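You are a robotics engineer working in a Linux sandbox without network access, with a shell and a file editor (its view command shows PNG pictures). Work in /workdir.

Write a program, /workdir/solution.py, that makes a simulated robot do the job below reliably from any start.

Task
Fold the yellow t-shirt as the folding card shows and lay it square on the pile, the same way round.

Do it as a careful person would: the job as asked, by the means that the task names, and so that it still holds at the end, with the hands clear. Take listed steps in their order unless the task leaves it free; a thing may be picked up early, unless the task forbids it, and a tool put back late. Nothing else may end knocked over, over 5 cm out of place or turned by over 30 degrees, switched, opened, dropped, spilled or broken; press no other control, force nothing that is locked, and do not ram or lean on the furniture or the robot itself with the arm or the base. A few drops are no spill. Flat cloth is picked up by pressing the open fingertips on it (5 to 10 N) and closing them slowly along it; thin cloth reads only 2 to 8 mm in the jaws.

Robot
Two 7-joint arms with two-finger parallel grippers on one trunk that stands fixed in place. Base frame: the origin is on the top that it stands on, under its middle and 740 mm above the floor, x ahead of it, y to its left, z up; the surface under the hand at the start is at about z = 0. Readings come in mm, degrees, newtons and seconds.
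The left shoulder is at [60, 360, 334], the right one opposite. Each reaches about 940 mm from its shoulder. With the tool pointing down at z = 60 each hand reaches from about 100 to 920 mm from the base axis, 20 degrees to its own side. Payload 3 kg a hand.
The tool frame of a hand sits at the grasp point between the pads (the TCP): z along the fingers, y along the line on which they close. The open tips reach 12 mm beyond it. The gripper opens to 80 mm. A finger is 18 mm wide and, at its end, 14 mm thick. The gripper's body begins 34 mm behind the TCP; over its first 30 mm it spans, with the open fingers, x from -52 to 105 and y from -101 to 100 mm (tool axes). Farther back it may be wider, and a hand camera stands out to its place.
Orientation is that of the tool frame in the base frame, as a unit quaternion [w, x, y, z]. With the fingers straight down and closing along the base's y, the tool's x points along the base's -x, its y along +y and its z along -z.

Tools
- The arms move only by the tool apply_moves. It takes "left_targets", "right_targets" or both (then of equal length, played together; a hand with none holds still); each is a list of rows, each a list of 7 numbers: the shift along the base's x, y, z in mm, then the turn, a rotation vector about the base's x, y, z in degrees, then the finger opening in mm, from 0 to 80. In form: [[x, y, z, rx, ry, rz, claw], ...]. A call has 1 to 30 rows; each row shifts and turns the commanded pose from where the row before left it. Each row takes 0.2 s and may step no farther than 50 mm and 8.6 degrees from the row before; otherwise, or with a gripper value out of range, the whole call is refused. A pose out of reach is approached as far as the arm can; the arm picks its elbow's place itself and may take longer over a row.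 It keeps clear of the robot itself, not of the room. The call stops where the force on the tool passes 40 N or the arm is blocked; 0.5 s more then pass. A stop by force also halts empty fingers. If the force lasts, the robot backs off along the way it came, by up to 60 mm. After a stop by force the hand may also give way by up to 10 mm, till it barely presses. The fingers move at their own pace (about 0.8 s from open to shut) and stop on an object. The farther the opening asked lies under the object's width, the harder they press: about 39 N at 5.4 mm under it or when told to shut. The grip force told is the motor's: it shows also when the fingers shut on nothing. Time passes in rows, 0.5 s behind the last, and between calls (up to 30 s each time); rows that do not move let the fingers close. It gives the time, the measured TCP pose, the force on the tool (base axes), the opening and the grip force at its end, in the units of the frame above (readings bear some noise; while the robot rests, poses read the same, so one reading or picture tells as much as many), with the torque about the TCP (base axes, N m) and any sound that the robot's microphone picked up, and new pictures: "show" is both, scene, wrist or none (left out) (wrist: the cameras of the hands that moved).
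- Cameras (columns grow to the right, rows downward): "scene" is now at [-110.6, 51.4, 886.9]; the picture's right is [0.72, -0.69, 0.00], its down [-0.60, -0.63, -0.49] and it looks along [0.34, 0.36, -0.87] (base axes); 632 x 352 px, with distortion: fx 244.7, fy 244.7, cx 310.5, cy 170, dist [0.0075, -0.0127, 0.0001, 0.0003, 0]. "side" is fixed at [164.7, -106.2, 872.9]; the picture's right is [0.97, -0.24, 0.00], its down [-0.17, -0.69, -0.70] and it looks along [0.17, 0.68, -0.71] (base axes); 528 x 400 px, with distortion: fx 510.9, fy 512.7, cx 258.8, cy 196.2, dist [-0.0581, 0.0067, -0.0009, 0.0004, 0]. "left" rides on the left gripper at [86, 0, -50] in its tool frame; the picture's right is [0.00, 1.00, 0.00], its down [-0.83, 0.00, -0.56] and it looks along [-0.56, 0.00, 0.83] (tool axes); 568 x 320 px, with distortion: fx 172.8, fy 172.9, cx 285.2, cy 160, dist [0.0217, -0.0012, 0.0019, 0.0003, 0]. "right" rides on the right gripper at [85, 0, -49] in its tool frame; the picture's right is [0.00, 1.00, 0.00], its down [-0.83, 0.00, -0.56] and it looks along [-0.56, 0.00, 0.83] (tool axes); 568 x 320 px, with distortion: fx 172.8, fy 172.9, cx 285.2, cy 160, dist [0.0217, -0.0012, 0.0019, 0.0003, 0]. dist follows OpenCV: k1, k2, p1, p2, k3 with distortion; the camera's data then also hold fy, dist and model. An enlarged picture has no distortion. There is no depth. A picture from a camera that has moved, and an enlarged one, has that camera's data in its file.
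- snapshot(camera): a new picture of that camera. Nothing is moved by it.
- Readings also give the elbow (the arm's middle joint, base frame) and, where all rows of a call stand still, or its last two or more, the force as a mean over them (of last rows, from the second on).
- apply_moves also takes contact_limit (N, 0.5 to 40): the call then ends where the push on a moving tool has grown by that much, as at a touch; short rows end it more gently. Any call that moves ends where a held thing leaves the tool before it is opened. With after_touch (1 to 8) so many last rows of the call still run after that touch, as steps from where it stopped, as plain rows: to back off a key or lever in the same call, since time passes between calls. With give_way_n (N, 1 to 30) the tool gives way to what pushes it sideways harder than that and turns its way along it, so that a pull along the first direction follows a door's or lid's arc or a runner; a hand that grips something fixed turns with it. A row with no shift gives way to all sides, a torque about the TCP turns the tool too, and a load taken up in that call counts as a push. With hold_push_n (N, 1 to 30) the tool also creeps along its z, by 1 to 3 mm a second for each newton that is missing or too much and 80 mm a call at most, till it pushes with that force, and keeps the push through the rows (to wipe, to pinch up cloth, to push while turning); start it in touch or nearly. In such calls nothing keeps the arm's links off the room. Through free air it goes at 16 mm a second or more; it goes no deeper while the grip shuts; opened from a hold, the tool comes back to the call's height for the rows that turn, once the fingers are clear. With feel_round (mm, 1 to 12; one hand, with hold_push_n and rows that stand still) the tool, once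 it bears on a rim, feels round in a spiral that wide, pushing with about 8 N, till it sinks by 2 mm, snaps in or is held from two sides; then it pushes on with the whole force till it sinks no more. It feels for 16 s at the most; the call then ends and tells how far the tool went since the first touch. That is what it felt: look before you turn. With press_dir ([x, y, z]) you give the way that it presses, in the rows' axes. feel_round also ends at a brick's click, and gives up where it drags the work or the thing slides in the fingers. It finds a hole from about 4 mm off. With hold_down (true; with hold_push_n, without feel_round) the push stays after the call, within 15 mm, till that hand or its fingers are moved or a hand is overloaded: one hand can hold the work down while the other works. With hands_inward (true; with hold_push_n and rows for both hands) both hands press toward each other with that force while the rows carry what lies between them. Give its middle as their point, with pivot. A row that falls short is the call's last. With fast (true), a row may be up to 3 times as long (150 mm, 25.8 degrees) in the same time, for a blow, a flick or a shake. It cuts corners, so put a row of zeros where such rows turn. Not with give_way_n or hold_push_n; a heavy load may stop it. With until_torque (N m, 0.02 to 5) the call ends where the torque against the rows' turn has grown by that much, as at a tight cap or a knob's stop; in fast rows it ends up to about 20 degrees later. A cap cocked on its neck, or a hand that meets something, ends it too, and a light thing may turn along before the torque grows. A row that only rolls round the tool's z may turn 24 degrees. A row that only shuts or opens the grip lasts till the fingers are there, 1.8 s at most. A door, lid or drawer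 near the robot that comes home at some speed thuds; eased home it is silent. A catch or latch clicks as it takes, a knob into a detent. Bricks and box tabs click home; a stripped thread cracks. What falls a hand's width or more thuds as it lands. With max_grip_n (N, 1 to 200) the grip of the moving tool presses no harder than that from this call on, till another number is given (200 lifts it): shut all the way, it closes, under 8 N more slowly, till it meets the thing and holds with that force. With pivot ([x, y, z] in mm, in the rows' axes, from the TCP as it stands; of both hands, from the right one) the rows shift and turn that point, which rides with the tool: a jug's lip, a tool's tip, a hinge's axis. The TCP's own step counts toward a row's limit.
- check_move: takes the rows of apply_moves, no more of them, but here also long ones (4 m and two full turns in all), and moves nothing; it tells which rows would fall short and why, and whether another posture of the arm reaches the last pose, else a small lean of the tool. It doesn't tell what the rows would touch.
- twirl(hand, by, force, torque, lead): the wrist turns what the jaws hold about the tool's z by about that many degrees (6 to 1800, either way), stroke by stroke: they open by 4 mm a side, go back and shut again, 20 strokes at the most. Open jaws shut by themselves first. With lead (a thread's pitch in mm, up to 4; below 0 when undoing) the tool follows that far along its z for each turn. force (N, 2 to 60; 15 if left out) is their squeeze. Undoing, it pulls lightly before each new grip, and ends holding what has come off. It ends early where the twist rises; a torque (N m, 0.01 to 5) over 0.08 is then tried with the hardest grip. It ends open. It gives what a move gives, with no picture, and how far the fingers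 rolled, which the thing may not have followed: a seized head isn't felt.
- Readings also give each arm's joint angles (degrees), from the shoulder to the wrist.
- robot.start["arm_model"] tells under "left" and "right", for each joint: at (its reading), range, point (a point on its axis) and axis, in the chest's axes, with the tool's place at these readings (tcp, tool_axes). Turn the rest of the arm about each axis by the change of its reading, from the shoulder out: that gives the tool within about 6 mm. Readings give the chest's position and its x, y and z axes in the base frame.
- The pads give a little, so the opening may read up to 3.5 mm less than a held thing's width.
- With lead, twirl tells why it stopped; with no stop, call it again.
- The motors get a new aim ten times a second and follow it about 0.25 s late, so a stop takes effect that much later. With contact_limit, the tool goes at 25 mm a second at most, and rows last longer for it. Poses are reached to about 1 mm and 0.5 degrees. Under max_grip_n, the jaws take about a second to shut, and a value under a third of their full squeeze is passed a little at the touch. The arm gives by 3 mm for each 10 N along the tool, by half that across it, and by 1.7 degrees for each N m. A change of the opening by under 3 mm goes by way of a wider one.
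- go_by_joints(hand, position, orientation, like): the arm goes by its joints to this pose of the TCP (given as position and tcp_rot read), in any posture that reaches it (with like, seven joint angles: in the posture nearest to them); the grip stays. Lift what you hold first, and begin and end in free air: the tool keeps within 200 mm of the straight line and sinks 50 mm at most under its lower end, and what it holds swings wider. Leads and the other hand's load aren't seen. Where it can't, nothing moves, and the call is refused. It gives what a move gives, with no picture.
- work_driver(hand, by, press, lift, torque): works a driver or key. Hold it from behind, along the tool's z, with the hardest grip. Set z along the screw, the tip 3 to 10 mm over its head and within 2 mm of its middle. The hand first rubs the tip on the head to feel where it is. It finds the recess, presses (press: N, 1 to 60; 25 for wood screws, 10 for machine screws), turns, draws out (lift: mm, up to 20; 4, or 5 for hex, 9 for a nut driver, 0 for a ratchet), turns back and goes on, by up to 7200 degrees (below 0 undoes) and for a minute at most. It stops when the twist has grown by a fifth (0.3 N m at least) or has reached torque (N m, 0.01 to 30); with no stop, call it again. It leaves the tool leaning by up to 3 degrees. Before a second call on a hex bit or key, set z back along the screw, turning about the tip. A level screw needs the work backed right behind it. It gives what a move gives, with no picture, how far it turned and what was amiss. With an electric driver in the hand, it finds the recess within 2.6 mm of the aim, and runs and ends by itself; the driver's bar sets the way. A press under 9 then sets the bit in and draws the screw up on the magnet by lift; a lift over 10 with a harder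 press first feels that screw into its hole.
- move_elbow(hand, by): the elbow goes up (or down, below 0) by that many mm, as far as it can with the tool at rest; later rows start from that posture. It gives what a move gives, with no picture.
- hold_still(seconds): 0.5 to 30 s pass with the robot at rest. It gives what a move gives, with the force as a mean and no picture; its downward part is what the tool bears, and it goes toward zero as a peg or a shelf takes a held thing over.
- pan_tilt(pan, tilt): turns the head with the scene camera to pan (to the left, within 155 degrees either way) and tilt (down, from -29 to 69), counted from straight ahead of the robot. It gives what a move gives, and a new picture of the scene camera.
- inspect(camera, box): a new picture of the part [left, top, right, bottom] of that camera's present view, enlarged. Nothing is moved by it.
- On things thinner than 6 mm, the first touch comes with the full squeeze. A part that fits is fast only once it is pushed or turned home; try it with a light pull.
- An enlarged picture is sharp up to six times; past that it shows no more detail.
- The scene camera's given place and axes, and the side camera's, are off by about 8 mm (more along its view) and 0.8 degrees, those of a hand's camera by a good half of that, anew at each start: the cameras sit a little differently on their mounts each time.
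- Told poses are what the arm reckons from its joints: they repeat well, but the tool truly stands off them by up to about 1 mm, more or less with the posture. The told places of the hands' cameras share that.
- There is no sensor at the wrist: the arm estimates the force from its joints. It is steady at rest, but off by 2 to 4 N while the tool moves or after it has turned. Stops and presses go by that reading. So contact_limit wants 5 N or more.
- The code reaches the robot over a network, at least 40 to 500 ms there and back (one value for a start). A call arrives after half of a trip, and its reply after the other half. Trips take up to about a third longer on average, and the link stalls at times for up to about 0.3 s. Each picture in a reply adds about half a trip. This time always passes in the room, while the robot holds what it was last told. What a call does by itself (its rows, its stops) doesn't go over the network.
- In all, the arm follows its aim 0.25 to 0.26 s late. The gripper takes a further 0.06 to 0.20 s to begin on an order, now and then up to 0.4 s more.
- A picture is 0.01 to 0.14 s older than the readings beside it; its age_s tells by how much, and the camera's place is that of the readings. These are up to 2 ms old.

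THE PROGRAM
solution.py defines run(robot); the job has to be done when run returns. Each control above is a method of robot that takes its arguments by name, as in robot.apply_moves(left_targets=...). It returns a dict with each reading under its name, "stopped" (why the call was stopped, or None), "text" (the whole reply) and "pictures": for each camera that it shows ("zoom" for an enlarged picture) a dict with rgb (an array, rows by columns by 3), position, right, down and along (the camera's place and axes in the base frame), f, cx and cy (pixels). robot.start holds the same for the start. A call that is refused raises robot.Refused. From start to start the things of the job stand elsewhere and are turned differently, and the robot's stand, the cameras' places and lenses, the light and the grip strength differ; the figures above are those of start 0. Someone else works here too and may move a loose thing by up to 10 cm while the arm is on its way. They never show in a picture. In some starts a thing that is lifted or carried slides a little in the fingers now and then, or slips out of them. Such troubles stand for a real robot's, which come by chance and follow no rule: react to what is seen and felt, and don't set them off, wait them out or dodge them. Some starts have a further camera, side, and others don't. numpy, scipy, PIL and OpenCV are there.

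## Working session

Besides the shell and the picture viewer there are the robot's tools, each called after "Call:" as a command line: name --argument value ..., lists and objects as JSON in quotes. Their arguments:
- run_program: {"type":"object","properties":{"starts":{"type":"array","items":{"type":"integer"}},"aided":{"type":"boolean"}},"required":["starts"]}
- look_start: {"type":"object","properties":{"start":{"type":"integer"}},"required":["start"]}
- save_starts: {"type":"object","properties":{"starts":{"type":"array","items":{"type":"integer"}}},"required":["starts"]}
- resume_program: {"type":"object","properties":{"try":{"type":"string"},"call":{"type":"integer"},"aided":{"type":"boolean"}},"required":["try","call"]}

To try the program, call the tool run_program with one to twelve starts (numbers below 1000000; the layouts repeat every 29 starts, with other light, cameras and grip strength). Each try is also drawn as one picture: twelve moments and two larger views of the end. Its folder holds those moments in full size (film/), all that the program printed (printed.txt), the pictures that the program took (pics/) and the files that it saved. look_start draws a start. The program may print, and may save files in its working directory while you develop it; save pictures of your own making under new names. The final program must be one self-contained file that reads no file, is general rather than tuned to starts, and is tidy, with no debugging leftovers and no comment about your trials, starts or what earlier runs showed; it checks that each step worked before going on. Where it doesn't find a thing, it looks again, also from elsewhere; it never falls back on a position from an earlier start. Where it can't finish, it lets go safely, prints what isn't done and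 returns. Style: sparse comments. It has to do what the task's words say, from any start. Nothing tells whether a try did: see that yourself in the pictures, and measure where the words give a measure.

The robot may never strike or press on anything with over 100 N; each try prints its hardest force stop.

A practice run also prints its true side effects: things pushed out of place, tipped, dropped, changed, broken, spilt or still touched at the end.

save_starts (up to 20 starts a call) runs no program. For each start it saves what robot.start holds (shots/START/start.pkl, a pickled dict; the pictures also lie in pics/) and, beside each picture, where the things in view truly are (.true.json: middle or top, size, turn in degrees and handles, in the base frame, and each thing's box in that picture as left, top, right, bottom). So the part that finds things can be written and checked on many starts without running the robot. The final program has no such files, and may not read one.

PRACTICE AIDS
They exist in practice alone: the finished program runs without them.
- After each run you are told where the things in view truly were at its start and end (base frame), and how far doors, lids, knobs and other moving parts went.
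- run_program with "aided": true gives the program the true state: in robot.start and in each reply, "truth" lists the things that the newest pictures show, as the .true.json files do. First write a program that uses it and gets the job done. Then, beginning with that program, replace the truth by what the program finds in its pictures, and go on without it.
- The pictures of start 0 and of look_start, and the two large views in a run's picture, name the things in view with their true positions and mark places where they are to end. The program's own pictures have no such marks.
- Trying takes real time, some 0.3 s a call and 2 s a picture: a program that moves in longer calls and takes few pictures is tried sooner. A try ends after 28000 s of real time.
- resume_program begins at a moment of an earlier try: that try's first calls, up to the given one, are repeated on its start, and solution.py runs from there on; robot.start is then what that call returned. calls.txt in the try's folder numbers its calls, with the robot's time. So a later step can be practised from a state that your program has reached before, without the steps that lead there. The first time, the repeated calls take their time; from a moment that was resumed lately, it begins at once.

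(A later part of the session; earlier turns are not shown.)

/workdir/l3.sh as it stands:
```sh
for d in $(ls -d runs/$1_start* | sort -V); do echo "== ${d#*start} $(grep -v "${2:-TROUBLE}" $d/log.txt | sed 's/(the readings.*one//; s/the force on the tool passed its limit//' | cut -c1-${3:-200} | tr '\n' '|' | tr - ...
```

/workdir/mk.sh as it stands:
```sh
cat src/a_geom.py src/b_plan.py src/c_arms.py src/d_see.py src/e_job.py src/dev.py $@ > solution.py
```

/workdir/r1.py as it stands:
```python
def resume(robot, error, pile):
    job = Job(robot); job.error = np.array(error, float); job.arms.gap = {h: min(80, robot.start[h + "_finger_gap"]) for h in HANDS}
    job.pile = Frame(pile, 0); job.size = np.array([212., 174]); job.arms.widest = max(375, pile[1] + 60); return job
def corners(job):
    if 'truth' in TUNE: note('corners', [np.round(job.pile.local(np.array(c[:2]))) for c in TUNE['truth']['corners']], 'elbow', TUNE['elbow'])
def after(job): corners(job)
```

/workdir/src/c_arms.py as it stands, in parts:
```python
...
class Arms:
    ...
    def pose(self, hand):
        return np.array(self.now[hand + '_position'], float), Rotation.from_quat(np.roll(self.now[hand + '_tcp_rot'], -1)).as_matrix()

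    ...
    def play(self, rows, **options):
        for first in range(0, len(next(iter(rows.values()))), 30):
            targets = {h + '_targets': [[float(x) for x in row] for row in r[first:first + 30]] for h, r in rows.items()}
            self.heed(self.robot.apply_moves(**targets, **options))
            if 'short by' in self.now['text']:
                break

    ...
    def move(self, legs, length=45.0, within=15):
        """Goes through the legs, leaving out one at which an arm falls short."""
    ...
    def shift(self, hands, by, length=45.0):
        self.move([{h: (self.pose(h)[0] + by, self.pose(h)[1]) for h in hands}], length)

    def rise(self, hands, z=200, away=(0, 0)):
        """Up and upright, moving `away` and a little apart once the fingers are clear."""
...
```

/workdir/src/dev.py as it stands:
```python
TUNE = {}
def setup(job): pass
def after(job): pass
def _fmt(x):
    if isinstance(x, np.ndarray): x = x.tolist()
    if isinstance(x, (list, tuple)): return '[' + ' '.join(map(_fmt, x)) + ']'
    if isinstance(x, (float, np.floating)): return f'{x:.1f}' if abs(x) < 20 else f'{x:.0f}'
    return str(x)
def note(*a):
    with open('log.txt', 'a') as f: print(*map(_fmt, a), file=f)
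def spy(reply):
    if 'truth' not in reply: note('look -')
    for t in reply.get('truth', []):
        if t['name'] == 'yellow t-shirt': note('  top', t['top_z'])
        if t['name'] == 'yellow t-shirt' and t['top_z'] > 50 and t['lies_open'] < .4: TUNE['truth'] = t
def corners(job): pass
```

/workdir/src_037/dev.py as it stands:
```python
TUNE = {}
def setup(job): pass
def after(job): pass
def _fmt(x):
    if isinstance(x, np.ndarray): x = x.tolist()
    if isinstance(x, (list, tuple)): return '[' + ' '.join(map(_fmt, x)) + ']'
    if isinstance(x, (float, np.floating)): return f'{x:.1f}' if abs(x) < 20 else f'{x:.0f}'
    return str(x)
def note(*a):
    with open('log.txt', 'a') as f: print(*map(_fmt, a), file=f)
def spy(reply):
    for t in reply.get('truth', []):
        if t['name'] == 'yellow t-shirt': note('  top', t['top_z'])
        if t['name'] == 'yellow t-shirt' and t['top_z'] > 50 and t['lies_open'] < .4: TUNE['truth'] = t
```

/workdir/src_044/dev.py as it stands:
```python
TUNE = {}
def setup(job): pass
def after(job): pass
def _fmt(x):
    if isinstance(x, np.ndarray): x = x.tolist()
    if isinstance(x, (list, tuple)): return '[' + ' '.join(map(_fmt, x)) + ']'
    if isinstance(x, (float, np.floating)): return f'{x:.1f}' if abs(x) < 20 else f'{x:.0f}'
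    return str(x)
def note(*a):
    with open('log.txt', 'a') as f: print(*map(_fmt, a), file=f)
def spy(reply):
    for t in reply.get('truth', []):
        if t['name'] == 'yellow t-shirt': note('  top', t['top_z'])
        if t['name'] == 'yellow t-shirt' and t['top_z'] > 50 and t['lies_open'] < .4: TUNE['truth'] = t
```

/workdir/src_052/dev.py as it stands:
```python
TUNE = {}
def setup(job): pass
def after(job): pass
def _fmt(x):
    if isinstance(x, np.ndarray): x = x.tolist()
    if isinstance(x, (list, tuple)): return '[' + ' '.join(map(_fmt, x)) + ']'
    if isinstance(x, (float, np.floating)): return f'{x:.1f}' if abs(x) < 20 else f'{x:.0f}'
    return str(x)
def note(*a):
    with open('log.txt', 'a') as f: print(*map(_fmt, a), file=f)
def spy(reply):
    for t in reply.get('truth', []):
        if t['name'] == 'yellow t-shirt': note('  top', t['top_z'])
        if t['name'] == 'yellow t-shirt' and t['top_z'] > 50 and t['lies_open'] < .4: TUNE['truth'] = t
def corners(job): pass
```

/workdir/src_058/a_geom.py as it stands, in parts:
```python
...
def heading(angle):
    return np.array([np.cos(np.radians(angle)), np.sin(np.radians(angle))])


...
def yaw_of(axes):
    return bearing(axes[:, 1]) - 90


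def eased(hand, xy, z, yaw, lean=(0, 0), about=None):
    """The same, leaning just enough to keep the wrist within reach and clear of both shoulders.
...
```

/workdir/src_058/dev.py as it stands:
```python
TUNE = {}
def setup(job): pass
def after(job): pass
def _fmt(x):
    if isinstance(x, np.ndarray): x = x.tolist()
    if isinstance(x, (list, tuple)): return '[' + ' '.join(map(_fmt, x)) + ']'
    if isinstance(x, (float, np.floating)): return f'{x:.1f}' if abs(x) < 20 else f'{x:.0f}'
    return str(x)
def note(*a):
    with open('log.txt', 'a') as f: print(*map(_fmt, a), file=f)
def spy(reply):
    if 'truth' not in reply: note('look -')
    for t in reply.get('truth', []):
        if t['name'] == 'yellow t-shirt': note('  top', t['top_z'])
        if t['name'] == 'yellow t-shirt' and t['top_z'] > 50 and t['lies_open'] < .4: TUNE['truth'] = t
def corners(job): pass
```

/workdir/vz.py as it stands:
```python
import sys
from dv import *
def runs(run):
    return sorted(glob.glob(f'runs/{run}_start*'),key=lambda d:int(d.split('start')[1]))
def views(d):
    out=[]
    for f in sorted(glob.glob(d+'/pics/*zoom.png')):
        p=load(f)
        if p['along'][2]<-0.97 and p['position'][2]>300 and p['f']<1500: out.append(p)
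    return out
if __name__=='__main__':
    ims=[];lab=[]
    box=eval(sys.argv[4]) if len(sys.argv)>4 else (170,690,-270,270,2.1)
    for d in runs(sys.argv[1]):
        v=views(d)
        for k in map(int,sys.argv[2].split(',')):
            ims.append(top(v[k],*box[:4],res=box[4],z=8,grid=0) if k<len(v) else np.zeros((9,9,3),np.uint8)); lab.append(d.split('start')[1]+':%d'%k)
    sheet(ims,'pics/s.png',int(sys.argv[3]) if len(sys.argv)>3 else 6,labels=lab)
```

```bash
cd /workdir; cp -r src src_061; sh l3.sh 061 'mount\|spread\|^pile\|look\|half' 200;  python vs.py 061 all packet,ready,after 6 250
```

```text
== 435  shut [5 3.7]|shut [3.4 3.6]|strip [402 455] 86 [437 187] [[184 187 190 187 184]]|slid [-2.6 5] 0.5 417 [[185 189 189 188 182]]|back 100 aside 11.1|shut [5.8 4.7]|packet [523 380] 1.6 [221 187] [[221 188]]|nearer [436 379] 0 224|shut [8.6 9]|!! [right hand out of reach, approached as far as the arm can: row 4 (row 4: the arm would meet the robot's body; short by 10 mm and 2 degrees)] [[236 444 46] [-126 45 70 164 -51 58 -88]] [[236 30|bundle [307 368] 179 [204 180] [[204 187]]|ready [-0.9 0.3] 1 [210 184] [[210 187]] alpha 124|shut [9.5]|after [3 7.5] 5.4 [208 197] [[-105 112] [-94 111]]|
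== 436  shut [3.2 3.2]|shut [2.6 3.8]|strip [463 271] 1.9 [428 185] [[179 183 185 186 186]]|slid [-7 7.3] 3.2 407 [[176 182 182 186 186]]|back 46 aside 8.3|shut [4.8 3.8]|packet [567 243] 4.5 [224 185] [[224 188]]|shut [7.4 8.6]|bundle [427 188] 185 [231 208] [[231 242]]|ready [0.4 4] 3.5 [237 207] [[237 275]] alpha 105|shut [7.4]|after [16 -29] -39 [226 229] [[-113 122] [-164 108]]|TROUBLE the edges stand off the pile's by: [[ 8. 17.]|[78. 21.]] mm, where 0 were expected|
== 438  shut [4.3 3.1]|shut [3.1 3.7]|strip [457 -107] 5.1 [436 186] [[182 187 187 185 186]]|slid [-5.7 0.8] 1.4 423 [[181 188 190 186 184]]|back 0 aside 9.2|shut [5.9 3.7]|packet [587 -112] 2.9 [229 191] [[229 191]]|shut [8.1 9.3]|bundle [471 -115] 185 [210 186] [[210 189]]|ready [4.1 1.9] 1.7 [212 189] [[212 190]] alpha 95|shut [7.8]|after [-10.5 -0.9] -2.3 [208 183] [[-117 92] [-93 96]]|
== 441  shut [4.5 3.8]|shut [3.1 4]|strip [460 193] -0.8 [434 184] [[182 183 185 183 184]]|slid [-8.2 13.9] 2.7 413 [[182 185 183 186 185]]|back 0 aside 11.6|shut [5.9 5]|packet [583 148] 9.7 [223 183] [[223 185]]|shut [6.7 9.2]|bundle [471 122] 186 [208 182] [[208 186]]|ready [0.5 1.1] 0.3 [210 185] [[210 187]] alpha 129|shut [6.7]|after [-7.8 -5.6] -2.4 [206 187] [[-111 97] [-100 93]]|
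== 442  shut [3.6 3.6]|shut [2.6 3.4]|strip [383 411] 85 [431 189] [[185 191 190 187 185]]|slid [-11 16] 6.9 403 [[73 193 190 193 159]]|back 100 aside 12.2|shut [4.4 3.9]|packet [510 352] 3.5 [225 193] [[225 201]]|nearer [473 351] 0.5 227|shut [8.3 6.2]|bundle [347 354] 182 [203 191] [[203 194]]|!! [stopped in row 23 (left hand): at 43 N ] [[451 581 24] [-136 -57 117 137 83 50 -211]] [[400 -430 400] [-10.9 -39 -0.5 144 -0.6 74 -11.2]]|ready [-38 -27] 25 [207 193] [[207 204]] alpha 97|ready [-5.6 -3.5] 7.8 [207 194] [[207 207]] alpha 97|ready [-4.4 -3.4] 7.4 [207 194] [[207 207]] alpha 97|shut [7]|after [14.8 -49] -38 [228 240] [[-86 111] [-211 105]]|TROUBLE the edges stand off the pile's by: [[-20. 5.]|[124. 18.]] mm, where 0 were expected|
== 443  shut [4.3 4.7]|shut [3 4.1]|strip [448 24] -0.6 [431 182] [[174 180 183 183 186]]|back -0 aside 6.7|shut [5.1 5.1]|packet [547 23] 0 [225 184] [[225 185]]|shut [8.4 8.1]|bundle [437 18.7] 176 [195 181] [[195 183]]|ready [5.6 -1.7] -1.2 [204 184] [[204 185]] alpha 99|shut [8]|after [5.3 1] 4.4 [208 184] [[-99 108] [-96 97]]|
== 447  shut [3.2 3.4]|shut [3.1 4.1]|strip [454 32] 1.9 [434 183] [[183 182 186 183 183]]|back -0 aside 12.2|shut [4.9 4.8]|packet [552 33] -0 [231 186] [[231 191]]|shut [7.7 10.4]|bundle [437 24] 178 [193 181] [[193 185]]|ready [4.3 2.7] -0.9 [194 182] [[194 184]] alpha 134|shut [7.8]|after [1.7 -0.9] 0.6 [209 180] [[-103 106] [-91 90]]|
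== 453  shut [4.8 3.6]|shut [4 4]|strip [461 193] -0.5 [437 183] [[180 183 185 183 183]]|slid [-7.6 14.1] 3.3 411 [[179 183 183 187 184]]|back 0 aside 11.8|shut [3.2 6.8]|packet [584 147] 14 [226 185] [[226 187]]|shut [6.8 9.4]|bundle [475 110] 186 [210 181] [[210 184]]|ready [-2 2.9] 0.8 [211 184] [[211 185]] alpha 131|shut [6.8]|after [0.5 -5.1] 2.2 [209 195] [[-105 107] [-104 96]]|
== 456  shut [4.3 4.7]|shut [3.1 4.3]|strip [464 270] -0.6 [433 183] [[177 182 186 183 185]]|slid [-9.6 8.7] 1.8 413 [[177 183 185 187 183]]|back 49 aside 9.8|shut [5.9 6.2]|packet [567 233] 1.8 [226 184] [[226 185]]|shut [8.6 7.8]|bundle [450 224] 177 [197 180] [[197 182]]|ready [2 3] 0.7 [200 183] [[200 184]] alpha 140|shut [7]|after [2.9 6.2] 3.6 [208 194] [[-102 105] [-92 106]]|
== 460  shut [3.2 3.5]|shut [2.9 3.5]|strip [468 108] 1.3 [432 183] [[177 182 185 183 181]]|slid [1.3 5.2] -0 420 [[175 181 183 183 180]]|back -0 aside 10.5|shut [6.4 6]|packet [566 91] 2.2 [227 188] [[227 189]]|shut [8.4 9]|bundle [452 78] 178 [207 181] [[207 186]]|ready [0.9 2] -1.1 [206 184] [[206 188]] alpha 140|shut [7]|after [-2.5 -5.5] -3.8 [206 183] [[-104 103] [-100 89]]|
== 461  shut [4.5 3.6]|shut [2.9 4]|strip [453 -104] 3.9 [433 187] [[187 186 189 186 185]]|slid [-5.1 1.3] 1.3 421 [[186 188 188 186 186]]|back 0 aside 11.2|shut [6.2 3.6]|packet [585 -112] 2.3 [226 189] [[226 191]]|shut [6.4 8.8]|bundle [468 -119] 184 [202 183] [[202 196]]|ready [0.7 0.5] 2.6 [203 188] [[203 198]] alpha 100|shut [8.1]|after [-10.9 -0.7] -4.4 [204 191] [[-116 94] [-100 99]]|
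== 462  shut [4.4 3.1]|shut [2.9 3.6]|strip [480 169] -0.5 [436 184] [[183 185 186 185 187]]|slid [-1.1 7.8] 0 420 [[183 186 185 185 187]]|back 0 aside 13|shut [3.4 5.5]|packet [594 126] 2.6 [231 191] [[231 193]]|shut [8.1 8.3]|bundle [477 112] 177 [196 185] [[196 186]]|ready [6.7 0.8] -1.9 [209 187] [[209 193]] alpha 136|!! [stopped in row 3 (left hand): at 40 N ] [[470 320 19.2] [-15.2 23 19 152 12.6 2.1 10]] [[400 -430 400] [-11.2 -39 -0.5 144 -0.1 74 -11.7]]|shut [6.5]|after [-8.8 -6] -2.2 [211 180] [[-114 97] [-100 86]]|
```

View /workdir/pics/s.png

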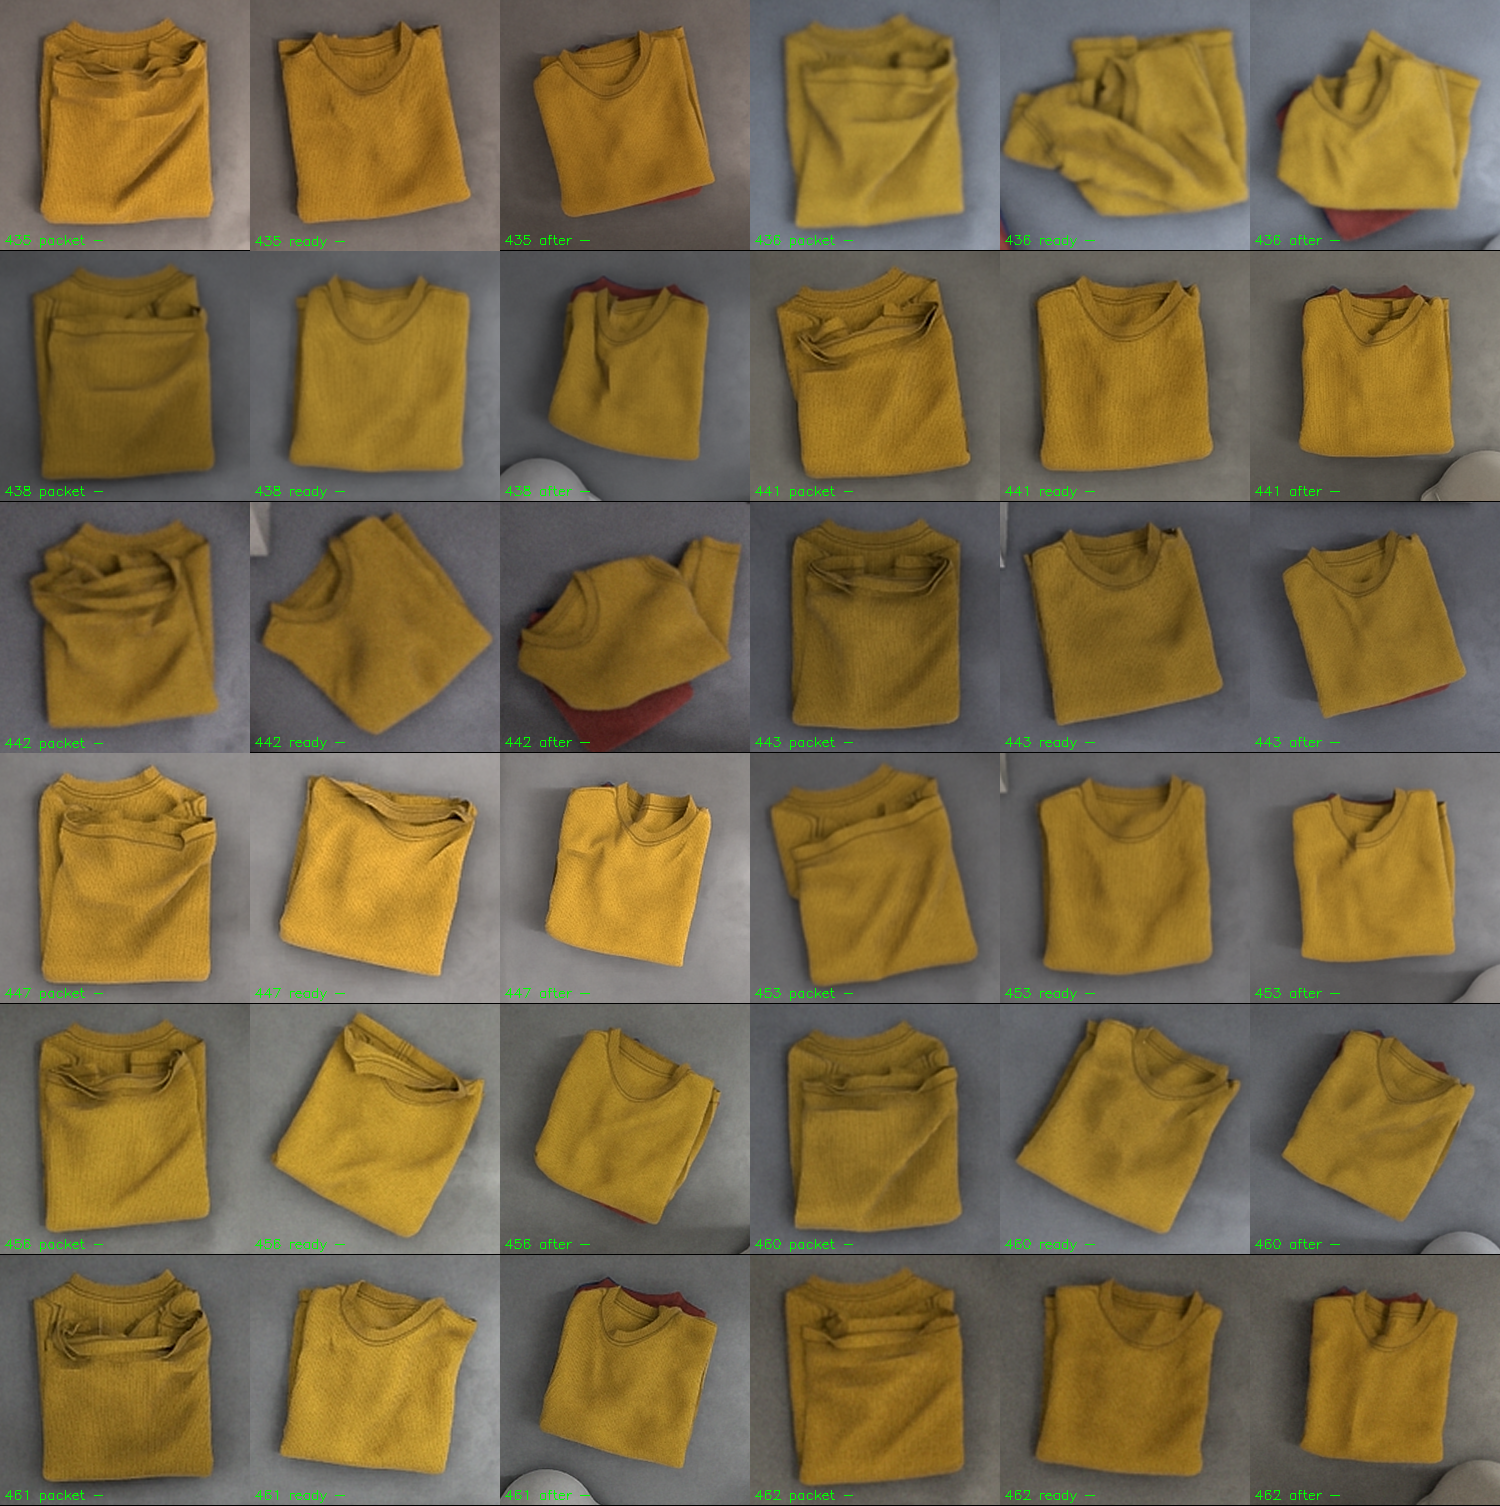

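```bash
cd /workdir; python vs.py 061 436,442 strip,slid,packet,bundle 4 330 full; grep -n '' runs/061_start436/calls.txt | sed -n 66,96p | tr '\n' ';' | sed 's/[0-9]*://g; s/apply_moves/m/g'; ls runs/061_start436/film; cat vv.py; cat lid.py | head -5; cat pv.py
```

```text
66 134.9 s go_by_joints;67 136.3 s m;68 140.4 s go_by_joints;69 140.5 s inspect;70 144.0 s go_by_joints;71 146.3 s go_by_joints;72 148.2 s m;73 150.8 s m;74 152.6 s m;75 153.6 s m;76 154.6 s m;77 156.9 s m;78 161.5 s m;79 162.8 s m;80 164.6 s m;81 167.2 s m;82 170.2 s go_by_joints;83 171.6 s m;84 175.0 s go_by_joints;85 175.1 s inspect;86 176.3 s go_by_joints;87 176.5 s inspect;88 178.9 s go_by_joints;89 179.1 s inspect;90 182.6 s go_by_joints;91 184.2 s m;92 185.3 s m;93 186.3 s m;94 187.3 s m;95 192.8 s m;96 193.9 s m;00_0s.png
01_19s.png
02_39s.png
03_53s.png
04_73s.png
05_89s.png
06_107s.png
07_127s.png
08_153s.png
09_170s.png
10_203s.png
11_238s.png
import sys
from vz import *
# usage: vv.py RUN 'k:cx,cy,half,z;...' cols px
ims=[];lab=[]
for d in runs(sys.argv[1]):
    v=views(d)
    for spec in sys.argv[2].split(';'):
        k,r=spec.split(':'); k=int(k); cx,cy,hf,z=map(float,r.split(','))
        ims.append(top(v[k],cx-hf,cx+hf,cy-hf,cy+hf,res=2*hf/int(sys.argv[4]),z=z,grid=0) if -len(v)<=k<len(v) else np.zeros((9,9,3),np.uint8)); lab.append(d.split('start')[1]+':%d'%k)
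sheet(ims,'pics/s.png',int(sys.argv[3]),labels=lab)
LT = [[322, 438, 332, 556, 63, 291], [404, 523, 299, 581, 118, 282], [527, 264, 288, 567, -270, 326], [613, 110, 295, 486, -324, 340], [556, 414, 331, 648, -92, 268], [638, 213, 340, 488, -179, 326], [457, 492, 249, 556, -13, 283], [429, 535, 342, 602, 94, 261], [491, 173, 308, 507, -196, 247], [388, 548, 274, 551, 99, 340], [623, 220, 267, 478, -212, 296], [614, 288, 236, 535, -239, 246], [572, 278, 342, 623, -204, 288], [550, 260, 342, 566, -274, 314], [431, 472, 342, 484, 29, 325], [609, 296, 302, 618, -284, 336], [520, 223, 261, 496, -260, 252], [670, 52, 270, 502, -447, 265], [408, 457, 251, 539, 18, 283], [372, 467, 260, 606, -21, 311], [342, 445, 306, 530, -22, 325], [467, 483, 298, 484, 31, 342], [588, 286, 326, 612, -229, 236], [612, 246, 328, 530, -228, 275], [620, 211, 330, 545, -280, 328], [506, 405, 340, 554, -77, 328], [651, 164, 316, 527, -431, 278], [450, 531, 342, 519, 35, 337], [410, 450, 286, 561, 58, 308]]
def lid(robot): return int(np.argmin(np.abs(np.array(LT) - (list(robot.start['left_position']) + list(robot.start['right_position']))).sum(1)))
# usage: pv.py FIRST LAST cols px [idx,...] : last top view(s) of each probe, with its log
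import sys
from vz import *
exec(open('vs.py').read().split("Z=dict")[0].split("# usage")[1].split("\n",1)[1])
ims=[];lab=[];px=int(sys.argv[4]); ks=eval(sys.argv[5]) if len(sys.argv)>5 else [-1]
for n in range(int(sys.argv[1]),int(sys.argv[2])+1):
    for d in runs('%03d'%n):
        L=open(d+'/log.txt').read().split('\n'); print(d[5:], '|'.join(l.strip()[:170] for l in L if not l.startswith('probe')))
        v=[load(f) for f in sorted(glob.glob(d+'/pics/*zoom.png'))]; t=[l.split()[1] for l in L if l.startswith('  top')]
        for k in ks:
            p=v[k]; z=58 if float(t[k])>66 else 18; c=yc(p,z); hf=150
            ims.append(top(p,c[0]-hf,c[0]+hf,c[1]-hf,c[1]+hf,res=2*hf/px,z=z,grid=0)); lab.append(d[5:].replace('start','')+' '+t[k])
sheet(ims,'pics/s.png',int(sys.argv[3]),labels=lab)
```

View /workdir/pics/s.png

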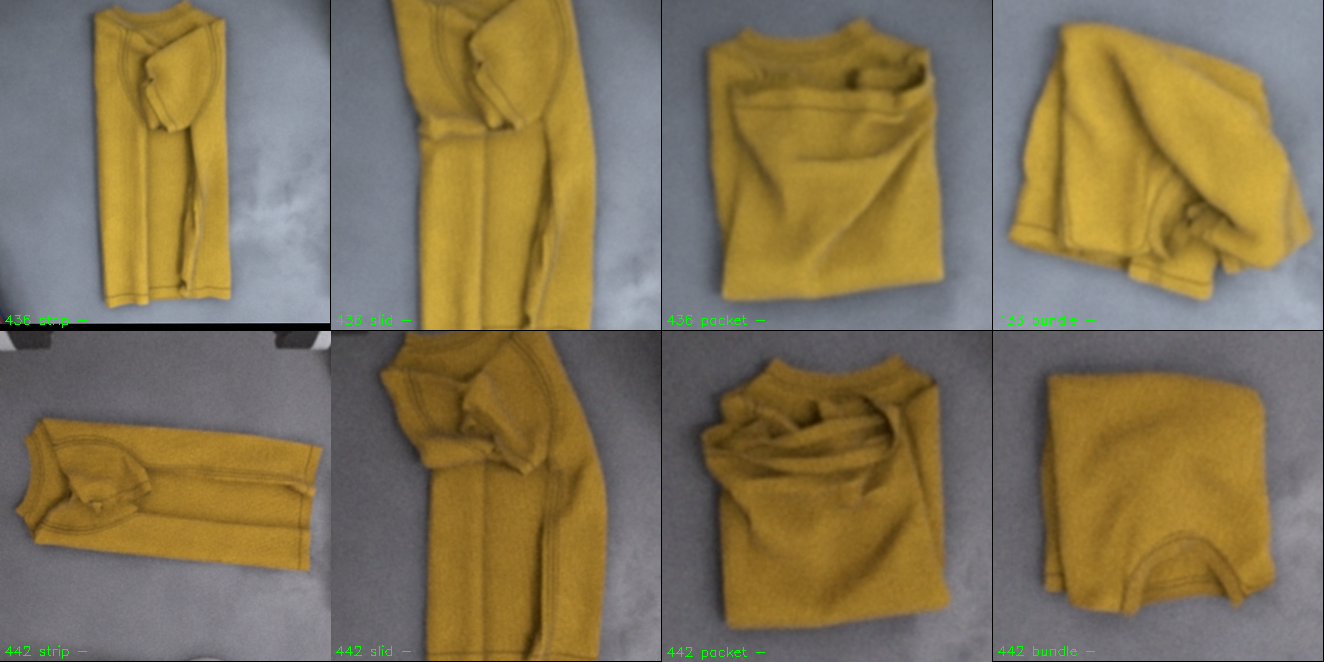

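```bash
cd /workdir; python - <<'E'
from PIL import Image
a=[Image.open(f'runs/061_start436/film/{n}') for n in ('08_153s.png','09_170s.png')]
print(a[0].size)
W=Image.new('RGB',(a[0].width*2,a[0].height)); [W.paste(x,(i*a[0].width,0)) for i,x in enumerate(a)]; W.save('pics/s.png')
E
cat h2.py h1.py | head -50
```

```text
(640, 400)
def nudge(job, u, v, by, push, yaw=90):
    A = job.arms; P = job.pile; a = P.at(u, v); b = a + by[0] * P.u + by[1] * P.v
    plans = [sliding_legs(a, b, 0, P.angle + yaw + m, 50) for m in (0, -180)]
    legs = min(plans, key=lambda plan: best_swing(LEFT, plan, A.widest)[0])
    A.travel(LEFT, legs); A.move(legs[1:3]); A.grip([LEFT], 80, 5, hold_push_n=push); note(' z', A.pose(LEFT)[0][2])
    A.play({LEFT: [[*row, 80] for row in steps(legs[2], legs[3:], 14)[LEFT]] + [[0] * 6 + [80]] * 2}, hold_push_n=push); A.shift([LEFT], [0, 0, 50])
    size = job.see_folded(P, 58); note('after', P.local(job.frame.origin), job.frame.angle - P.angle, size, job.cloth.bounds(P))
def finish(job):
    pile = job.pile; job.arms.rise([LEFT], away=(100, -60))
    placed, size = box_frame(job.see_shirt(pile.origin, 58), pile.angle)
    note('placed', pile.local(placed.origin), placed.angle - pile.angle, size, job.cloth.bounds(pile))
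def hang(job, angle, at, flip, depth=40, lean=15, brush=35, top=310):
    """at: direction of the pinch from the collar; flip: turn over"""
    A = job.arms; pile = job.pile; b, size = box_frame(job.cloth, angle)
    out = heading(b.angle + at); r = rim_along(b, size, out); far = 2 * r - depth
    way = heading(pile.angle + (-at if flip else at))
    by = nearest(bearing(way) - bearing(out) + 180 * flip, 0, 360)
    plans = []
    for yaw in (-180, 0, 180):
        for turn_by in (by, by - np.copysign(360, by)):
            if abs(turn_by) > 215: continue
            p = Pinch(LEFT, b.origin + r * out, out, yaw, depth, spare=8, height=22, lean=6, push=10)
            goal = pile.origin + way * (r - depth); s0 = p.spot - .55 * far * out; s1 = goal - (far + 12) * way
            L = [eased(LEFT, p.spot - f * far * out, z, p.yaw) for f, z in ((.03, 65), (.2, 140), (.45, 220), (.55, top))]
            L += [eased(LEFT, s0 + t * (s1 - s0), top, p.yaw + t * turn_by) for t in np.linspace(.125, 1, 8)]
            L += [eased(LEFT, goal - f * far * way, 60 + z * far, p.yaw + turn_by, -l * lean * way) for f, z, l in ((1.06, 1.08, 0), (.85, .93, .1), (.55, .7, .4), (.25, .42, .8), (0, .12, 1), (-brush / far, .08, 1))]
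            legs = [{LEFT: x} for x in L]
            plans.append((best_swing(LEFT, approach([p]) + legs, A.widest)[0], len(plans), p, legs))
    c, _, p, legs = min(plans); note('cost', [x[0] for x in plans])
    job.take([p], legs); A.move(legs[:12], 25)
    job.robot.snapshot(camera='scene')
    A.move(legs[12:-1], 18, 40); A.grip([LEFT], 36); A.move(legs[-1:], 14, 40); finish(job)
def drag(job, depth=48, zs=(70, 130, 145, 110), zend=72, zopen=64, out=18, over=(-2, 14), lean=0, delta=8, pat=None, alpha=None, speed=18, plean=9, slow=3):
    A = job.arms; pile = job.pile; way = pulling_way(pile); b, size = box_frame(job.cloth, pile.angle)
    angle = bearing(way) - pile.angle - delta; w = heading(b.angle + angle); corner = np.clip((angle - 112) / 25, 0, 1)
    o = heading(b.angle + 90 + corner * (angle - 90)); spot = b.origin + w * (rim_along(b, size, w) - depth / (w @ o))
    p = Pinch(LEFT, spot + depth * o, o, b.angle, depth, spare=8, height=22, lean=plean, push=12)
    goal = pile.at(*(np.array(b.local(p.spot)) + over)); yaw = p.yaw + nearest(pile.angle - b.angle, 0, 360)
    rim = pile.origin - way * rim_along(pile, job.size, way)
    st = zip([p.spot + 10 * way, rim + 10 * way, goal - 115 * way, goal - 40 * way, goal], [*zs, zend], (0, .3, .6, 1, 1))
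    legs = [{LEFT: eased(LEFT, xy, z, yaw if i else p.yaw, -lean * l * way)} for i, (xy, z, l) in enumerate(st)]
    job.take([p], legs); A.move(legs, speed); place, axes = A.pose(LEFT)
    if zopen != zend: A.move([{LEFT: (np.r_[place[:2], zopen], axes)}], 10)
    A.gap[LEFT] = depth + 2
    A.play({LEFT: [[*(p.out * out / slow), 0, 0, 0, 0, g] for g in np.linspace(8, depth + 2, slow + 1)[1:]] + [[0] * 6 + [depth + 2]] * 2})
    A.shift([LEFT], [0, 0, 40], 25); finish(job)
    if pat:
        A.gap[LEFT] = 0
        for i, (du, dv) in enumerate(pat):
            xy = goal + du * pile.u + dv * pile.v; legs = [{LEFT: eased(LEFT, xy, z, yaw)} for z in (200, 125, 76, 125)]
```

View /workdir/pics/s.png

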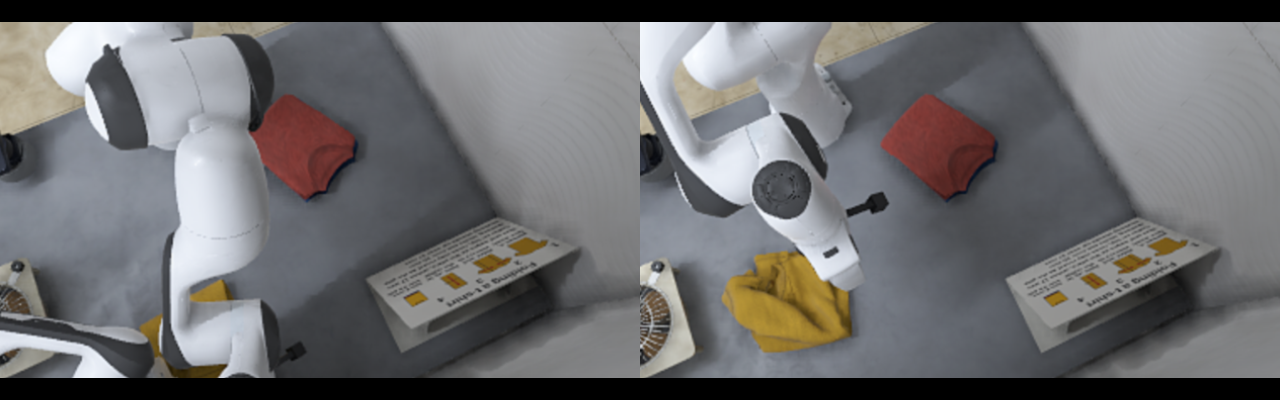

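```bash
cd /workdir; cat > x3.py <<'E'
def run(robot):
    A = Arms(robot); A.gap = dict.fromkeys(HANDS, 36.); way = heading(184.5); k = [0]
    def shot():
        from PIL import Image
        for c in ('left', 'right'):
            Image.fromarray(robot.snapshot(camera=c)['pictures'][c]['rgb']).save(f's{k[0]}{c}.png')
        print(k[0], *[(np.round(A.pose(h)[0]), np.round(A.pose(h)[1][:, 2], 2), A.now[h + '_finger_gap'], A.now[h + '_contact_force']) for h in HANDS]); k[0] += 1
    shot()
    A.shift(HANDS, [*(72 * way), -5], 14); shot()
    A.rise(HANDS, away=-60 * way); shot()
E
sh mk.sh x3.py
```

```text
(no output)
```

Call:
resume_program --try "061_start436" --call 79

```text
start 436: the program crashed; ended at 170 s after 9 calls; force stops 0; side effects: child tee is still touched; picture: runs/062_start436/film.png
truly, at the start (base frame, mm): yellow t-shirt middle [436.0, 301.0, 2.0], its own corners (two of the hem, then the upper outer ends) [[193.0, 450.0, 2.0], [217.0, 118.0, 2.0], [568.0, 57.0, 3.0], [533.0, 560.0, 3.0]], the middle of its top edge [638.0, 315.0, 2.0], 100% lying open; folded red t-shirt middle [249.0, 595.0, 31.0], turned -64.0 degrees; folded blue t-shirt middle [256.0, 601.0, 10.0], turned -67.0 degrees; leaflet middle [689.0, -200.0, 133.0], turned -90.0 degrees; small wire guard middle [350.0, -110.0, 77.0], turned -90.0 degrees; spinner nut middle [350.0, -110.0, 61.0], turned -90.0 degrees; folding card middle [657.0, 755.0, 107.0], turned -91.0 degrees; cracked propeller middle [350.0, -110.0, 40.0], turned -70.0 degrees; exhaust fan middle [350.0, -110.0, 37.0], turned -90.0 degrees; black thumb nut middle [264.0, -24.0, 70.0], turned -90.0 degrees
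truly, at the end (base frame, mm): yellow t-shirt middle [429.0, 190.0, 26.0], its own corners (two of the hem, then the upper outer ends) [[318.0, 184.0, 13.0], [345.0, 249.0, 11.0], [397.0, 179.0, 45.0], [355.0, 200.0, 32.0]], the middle of its top edge [382.0, 201.0, 58.0], 26% lying open; black thumb nut middle [264.0, -24.0, 70.0], turned -90.0 degrees; small wire guard middle [350.0, -110.0, 77.0], turned -90.0 degrees; spinner nut middle [350.0, -110.0, 61.0], turned -90.0 degrees; cracked propeller middle [350.0, -110.0, 40.0], turned -70.0 degrees; exhaust fan middle [350.0, -110.0, 37.0], turned -90.0 degrees; folded red t-shirt middle [249.0, 595.0, 31.0], turned -64.0 degrees; folded blue t-shirt middle [256.0, 601.0, 10.0], turned -67.0 degrees
0 (array([415., 296.,  49.]), array([ 0.2 , -0.09, -0.98]), 36.2, [2.1, -0.5, -0.9]) (array([408., 150.,  47.]), array([ 0.25,  0.14, -0.96]), 36.2, [1.4, -0.1, 2.2])
1 (array([343., 291.,  45.]), array([ 0.2 , -0.09, -0.98]), 36.2, [0.9, -1.0, 0.5]) (array([337., 145.,  42.]), array([ 0.25,  0.14, -0.96]), 36.2, [2.0, 2.3, 2.0])
Traceback (most recent call last):
  File "solution.py", line 880, in run
    A.rise(HANDS, away=-60 * way); shot()
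    ~~~~~~^^^^^^^^^^^^^^^^^^^^^^^
  File "solution.py", line 406, in rise
    self.move(legs, within=z / 2.5)
    ~~~~~~~~~^^^^^^^^^^^^^^^^^^^^^^
  File "solution.py", line 374, in move
    raise Trouble('a pose is out of reach')
<run_path>.Trouble: a pose is out of reach
```

```bash
cd /workdir; cat > v6.py <<'E'
import sys,glob
from PIL import Image
d=sorted(glob.glob('runs/'+sys.argv[1]+'_*'))[0]; F=sorted(glob.glob(d+'/s[0-9]*.png')); a=[Image.open(f) for f in F]; w,h=a[0].size
W=Image.new('RGB',(w*2,h*((len(a)+1)//2))); [W.paste(x,(i%2*w,i//2*h)) for i,x in enumerate(a)]; W.save('pics/s.png')
E
python v6.py 062
```

```text
(no output)
```

View /workdir/pics/s.png

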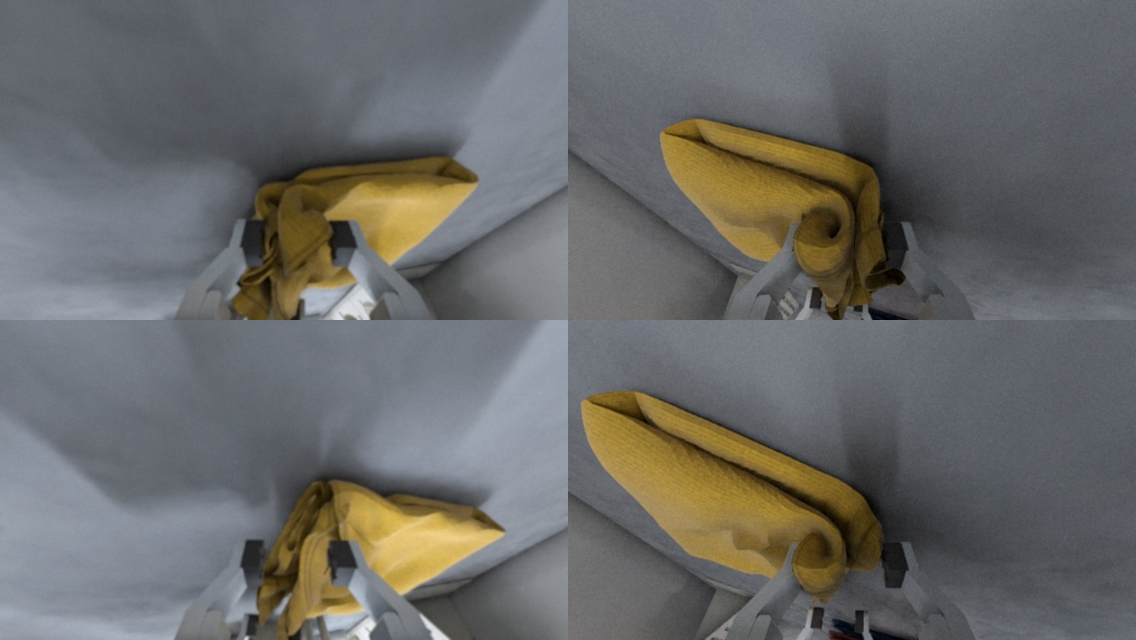

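```bash
cd /workdir; cat runs/062_start436/log.txt; tail -8 runs/062_start436/calls.txt; python - <<'E'
from PIL import Image
a=[Image.open(f'runs/062_start436/s{k}{h}.png').crop((170,130,400,320)).resize((690,570),Image.BICUBIC) for k in (0,1) for h in ('left','right')]
W=Image.new('RGB',(1380,1140)); [W.paste(x,(i%2*690,i//2*570)) for i,x in enumerate(a)]; W.resize((1100,909)).save('pics/s.png')
E
```

```text
!! [left hand out of reach, approached as far as the arm can: row 1 (row 1: the arm can't take that pose from this posture; short by 8.0 mm and 2.0 degrees)] [[347 294 62] [18.0 7.7 -23 170 -65 -7.6 -25]] [[342 142 69] [69 28 -7.9 127 -8.6 15.6 -24]]
!! [left hand out of reach, approached as far as the arm can: row 1 (row 1: the arm can't take that pose from this posture; short by 34.0 mm and 2.0 degrees)] [[348 295 66] [1.6 5.5 -6.3 171 -58 -5.3 -31]] [[355 135 101] [65 24 -5.2 127 -6.1 22 -29]]
!! [left hand out of reach, approached as far as the arm can: row 1 (row 1: joint 4 at its end (1 is at the shoulder); short by 34.0 mm and 2.0 degrees)] [[350 296 69] [-8.8 4.0 5.6 173 -50 -4.0 -39]] [[366 130 126] [62 21 -3.6 125 -4.0 28 -32]]
81 163.1 s snapshot
82 163.5 s snapshot
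83 165.7 s apply_moves
84 165.8 s snapshot
85 166.3 s snapshot
86 167.9 s apply_moves
87 169.3 s apply_moves
88 170.3 s apply_moves
```

View /workdir/pics/s.png

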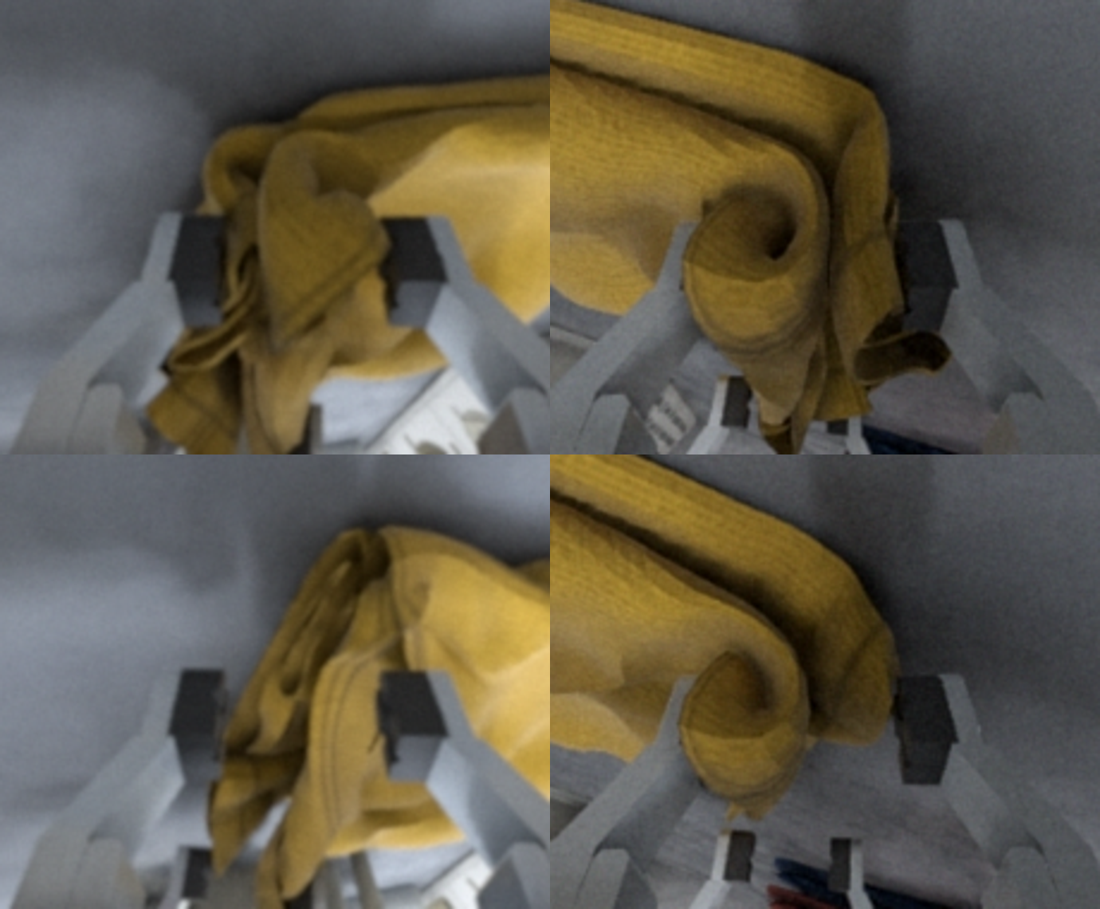

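```bash
cd /workdir; cat > x4.py <<'E'
def run(robot):
    from PIL import Image
    A = Arms(robot); A.gap = dict.fromkeys(HANDS, 36.); way = heading(184.5); S = []
    def shot():
        S.append(np.vstack([robot.snapshot(camera=c)['pictures'][c]['rgb'][110:, 130:440] for c in HANDS]))
        Image.fromarray(np.hstack(S)).save('s.png')
    def go(far, dz, length=14, lean=15):
        A.move([{h: eased(h, A.pose(h)[0][:2] + far * way, A.pose(h)[0][2] + dz, yaw_of(A.pose(h)[1]), -lean * way) for h in HANDS}], length, 60)
    exec(CODE)
E
cat > q.sh <<'E'
echo "CODE = '''$2'''" > p2.py; sh mk.sh r1.py $1 p2.py
E
sh q.sh x4.py "A.grip(HANDS,80,4); shot(); go(-10,40); shot(); go(-20,50); shot()"
```

```text
(no output)
```

Call:
resume_program --try "061_start436" --call 79

```text
start 436: the program crashed; ended at 170 s after 8 calls; force stops 0; side effects: none; picture: runs/063_start436/film.png
truly, at the start (base frame, mm): yellow t-shirt middle [436.0, 301.0, 2.0], its own corners (two of the hem, then the upper outer ends) [[193.0, 450.0, 2.0], [217.0, 118.0, 2.0], [568.0, 57.0, 3.0], [533.0, 560.0, 3.0]], the middle of its top edge [638.0, 315.0, 2.0], 100% lying open; folded red t-shirt middle [249.0, 595.0, 31.0], turned -64.0 degrees; folded blue t-shirt middle [256.0, 601.0, 10.0], turned -67.0 degrees; leaflet middle [689.0, -200.0, 133.0], turned -90.0 degrees; small wire guard middle [350.0, -110.0, 77.0], turned -90.0 degrees; spinner nut middle [350.0, -110.0, 61.0], turned -90.0 degrees; folding card middle [657.0, 755.0, 107.0], turned -91.0 degrees; cracked propeller middle [350.0, -110.0, 40.0], turned -70.0 degrees; exhaust fan middle [350.0, -110.0, 37.0], turned -90.0 degrees; black thumb nut middle [264.0, -24.0, 70.0], turned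 -90.0 degrees
truly, at the end (base frame, mm): yellow t-shirt middle [465.0, 210.0, 14.0], its own corners (two of the hem, then the upper outer ends) [[357.0, 177.0, 10.0], [360.0, 246.0, 8.0], [441.0, 191.0, 31.0], [404.0, 210.0, 8.0]], the middle of its top edge [424.0, 224.0, 37.0], 27% lying open; black thumb nut middle [264.0, -24.0, 70.0], turned -90.0 degrees; small wire guard middle [350.0, -110.0, 77.0], turned -90.0 degrees; spinner nut middle [350.0, -110.0, 61.0], turned -90.0 degrees; cracked propeller middle [350.0, -110.0, 40.0], turned -70.0 degrees; exhaust fan middle [350.0, -110.0, 37.0], turned -90.0 degrees; folded red t-shirt middle [249.0, 595.0, 31.0], turned -64.0 degrees; folded blue t-shirt middle [256.0, 601.0, 10.0], turned -67.0 degrees; leaflet middle [689.0, -200.0, 133.0], turned -90.0 degrees
Traceback (most recent call last):
  File "solution.py", line 885, in run
    exec(CODE)
    ~~~~^^^^^^
  File "<string>", line 1, in <module>
  File "solution.py", line 884, in go
    A.move([{h: eased(h, A.pose(h)[0][:2] + far * way, A.pose(h)[0][2] + dz, yaw_of(A.pose(h)[1]), -lean * way) for h in HANDS}], length, 60)
    ~~~~~~^^^^^^^^^^^^^^^^^^^^^^^^^^^^^^^^^^^^^^^^^^^^^^^^^^^^^^^^^^^^^^^^^^^^^^^^^^^^^^^^^^^^^^^^^^^^^^^^^^^^^^^^^^^^^^^^^^^^^^^^^^^^^^^^^^^
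  File "solution.py", line 369, in move
    self.play({h: [[*row, self.gap[h]] for row in rows[h]] for h in rows})
    ~~~~~~~~~^^^^^^^^^^^^^^^^^^^^^^^^^^^^^^^^^^^^^^^^^^^^^^^^^^^^^^^^^^^^^
  File "solution.py", line 358, in play
    self.heed(self.robot.apply_moves(**targets, **options))
    ~~~~~~~~~^^^^^^^^^^^^^^^^^^^^^^^^^^^^^^^^^^^^^^^^^^^^^^
  File "solution.py", line 353, in heed
    raise Stopped(reply['stopped'])
<run_path>.Stopped: stopped in row 4 (left hand): the arm was blocked (arm near the other arm); the commanded pose is now the measured one
```

```bash
cd /workdir; sh q.sh x4.py "go(72,-5); go(-40,5); shot(); go(0,40); shot(); go(-10,50); shot()"
```

```text
(no output)
```

Call:
resume_program --try "061_start436" --call 79

```text
start 436: the program ran to its end; ended at 171 s after 11 calls; force stops 0; side effects: none; picture: runs/064_start436/film.png
truly, at the start (base frame, mm): yellow t-shirt middle [436.0, 301.0, 2.0], its own corners (two of the hem, then the upper outer ends) [[193.0, 450.0, 2.0], [217.0, 118.0, 2.0], [568.0, 57.0, 3.0], [533.0, 560.0, 3.0]], the middle of its top edge [638.0, 315.0, 2.0], 100% lying open; folded red t-shirt middle [249.0, 595.0, 31.0], turned -64.0 degrees; folded blue t-shirt middle [256.0, 601.0, 10.0], turned -67.0 degrees; leaflet middle [689.0, -200.0, 133.0], turned -90.0 degrees; small wire guard middle [350.0, -110.0, 77.0], turned -90.0 degrees; spinner nut middle [350.0, -110.0, 61.0], turned -90.0 degrees; folding card middle [657.0, 755.0, 107.0], turned -91.0 degrees; cracked propeller middle [350.0, -110.0, 40.0], turned -70.0 degrees; exhaust fan middle [350.0, -110.0, 37.0], turned -90.0 degrees; black thumb nut middle [264.0, -24.0, 70.0], turned -90.0 degrees
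truly, at the end (base frame, mm): yellow t-shirt middle [426.0, 202.0, 13.0], its own corners (two of the hem, then the upper outer ends) [[321.0, 185.0, 13.0], [343.0, 247.0, 10.0], [392.0, 195.0, 26.0], [397.0, 242.0, 8.0]], the middle of its top edge [368.0, 234.0, 28.0], 26% lying open; black thumb nut middle [264.0, -24.0, 70.0], turned -90.0 degrees; small wire guard middle [350.0, -110.0, 77.0], turned -90.0 degrees; spinner nut middle [350.0, -110.0, 61.0], turned -90.0 degrees; cracked propeller middle [350.0, -110.0, 40.0], turned -70.0 degrees; exhaust fan middle [350.0, -110.0, 37.0], turned -90.0 degrees; folded red t-shirt middle [249.0, 595.0, 31.0], turned -64.0 degrees; folded blue t-shirt middle [256.0, 601.0, 10.0], turned -67.0 degrees
```

```bash
cd /workdir; cat > v7.py <<'E'
import sys,glob,numpy as np
from PIL import Image
a=[np.array(Image.open(f)) for n in sys.argv[1:] for f in glob.glob('runs/'+n+'_*/s.png')]; w=max(x.shape[1] for x in a)
Image.fromarray(np.vstack([np.pad(x,((0,6),(0,w-x.shape[1]),(0,0))) for x in a])).save('pics/s.png')
E
python v7.py 063 064
```

```text
(no output)
```

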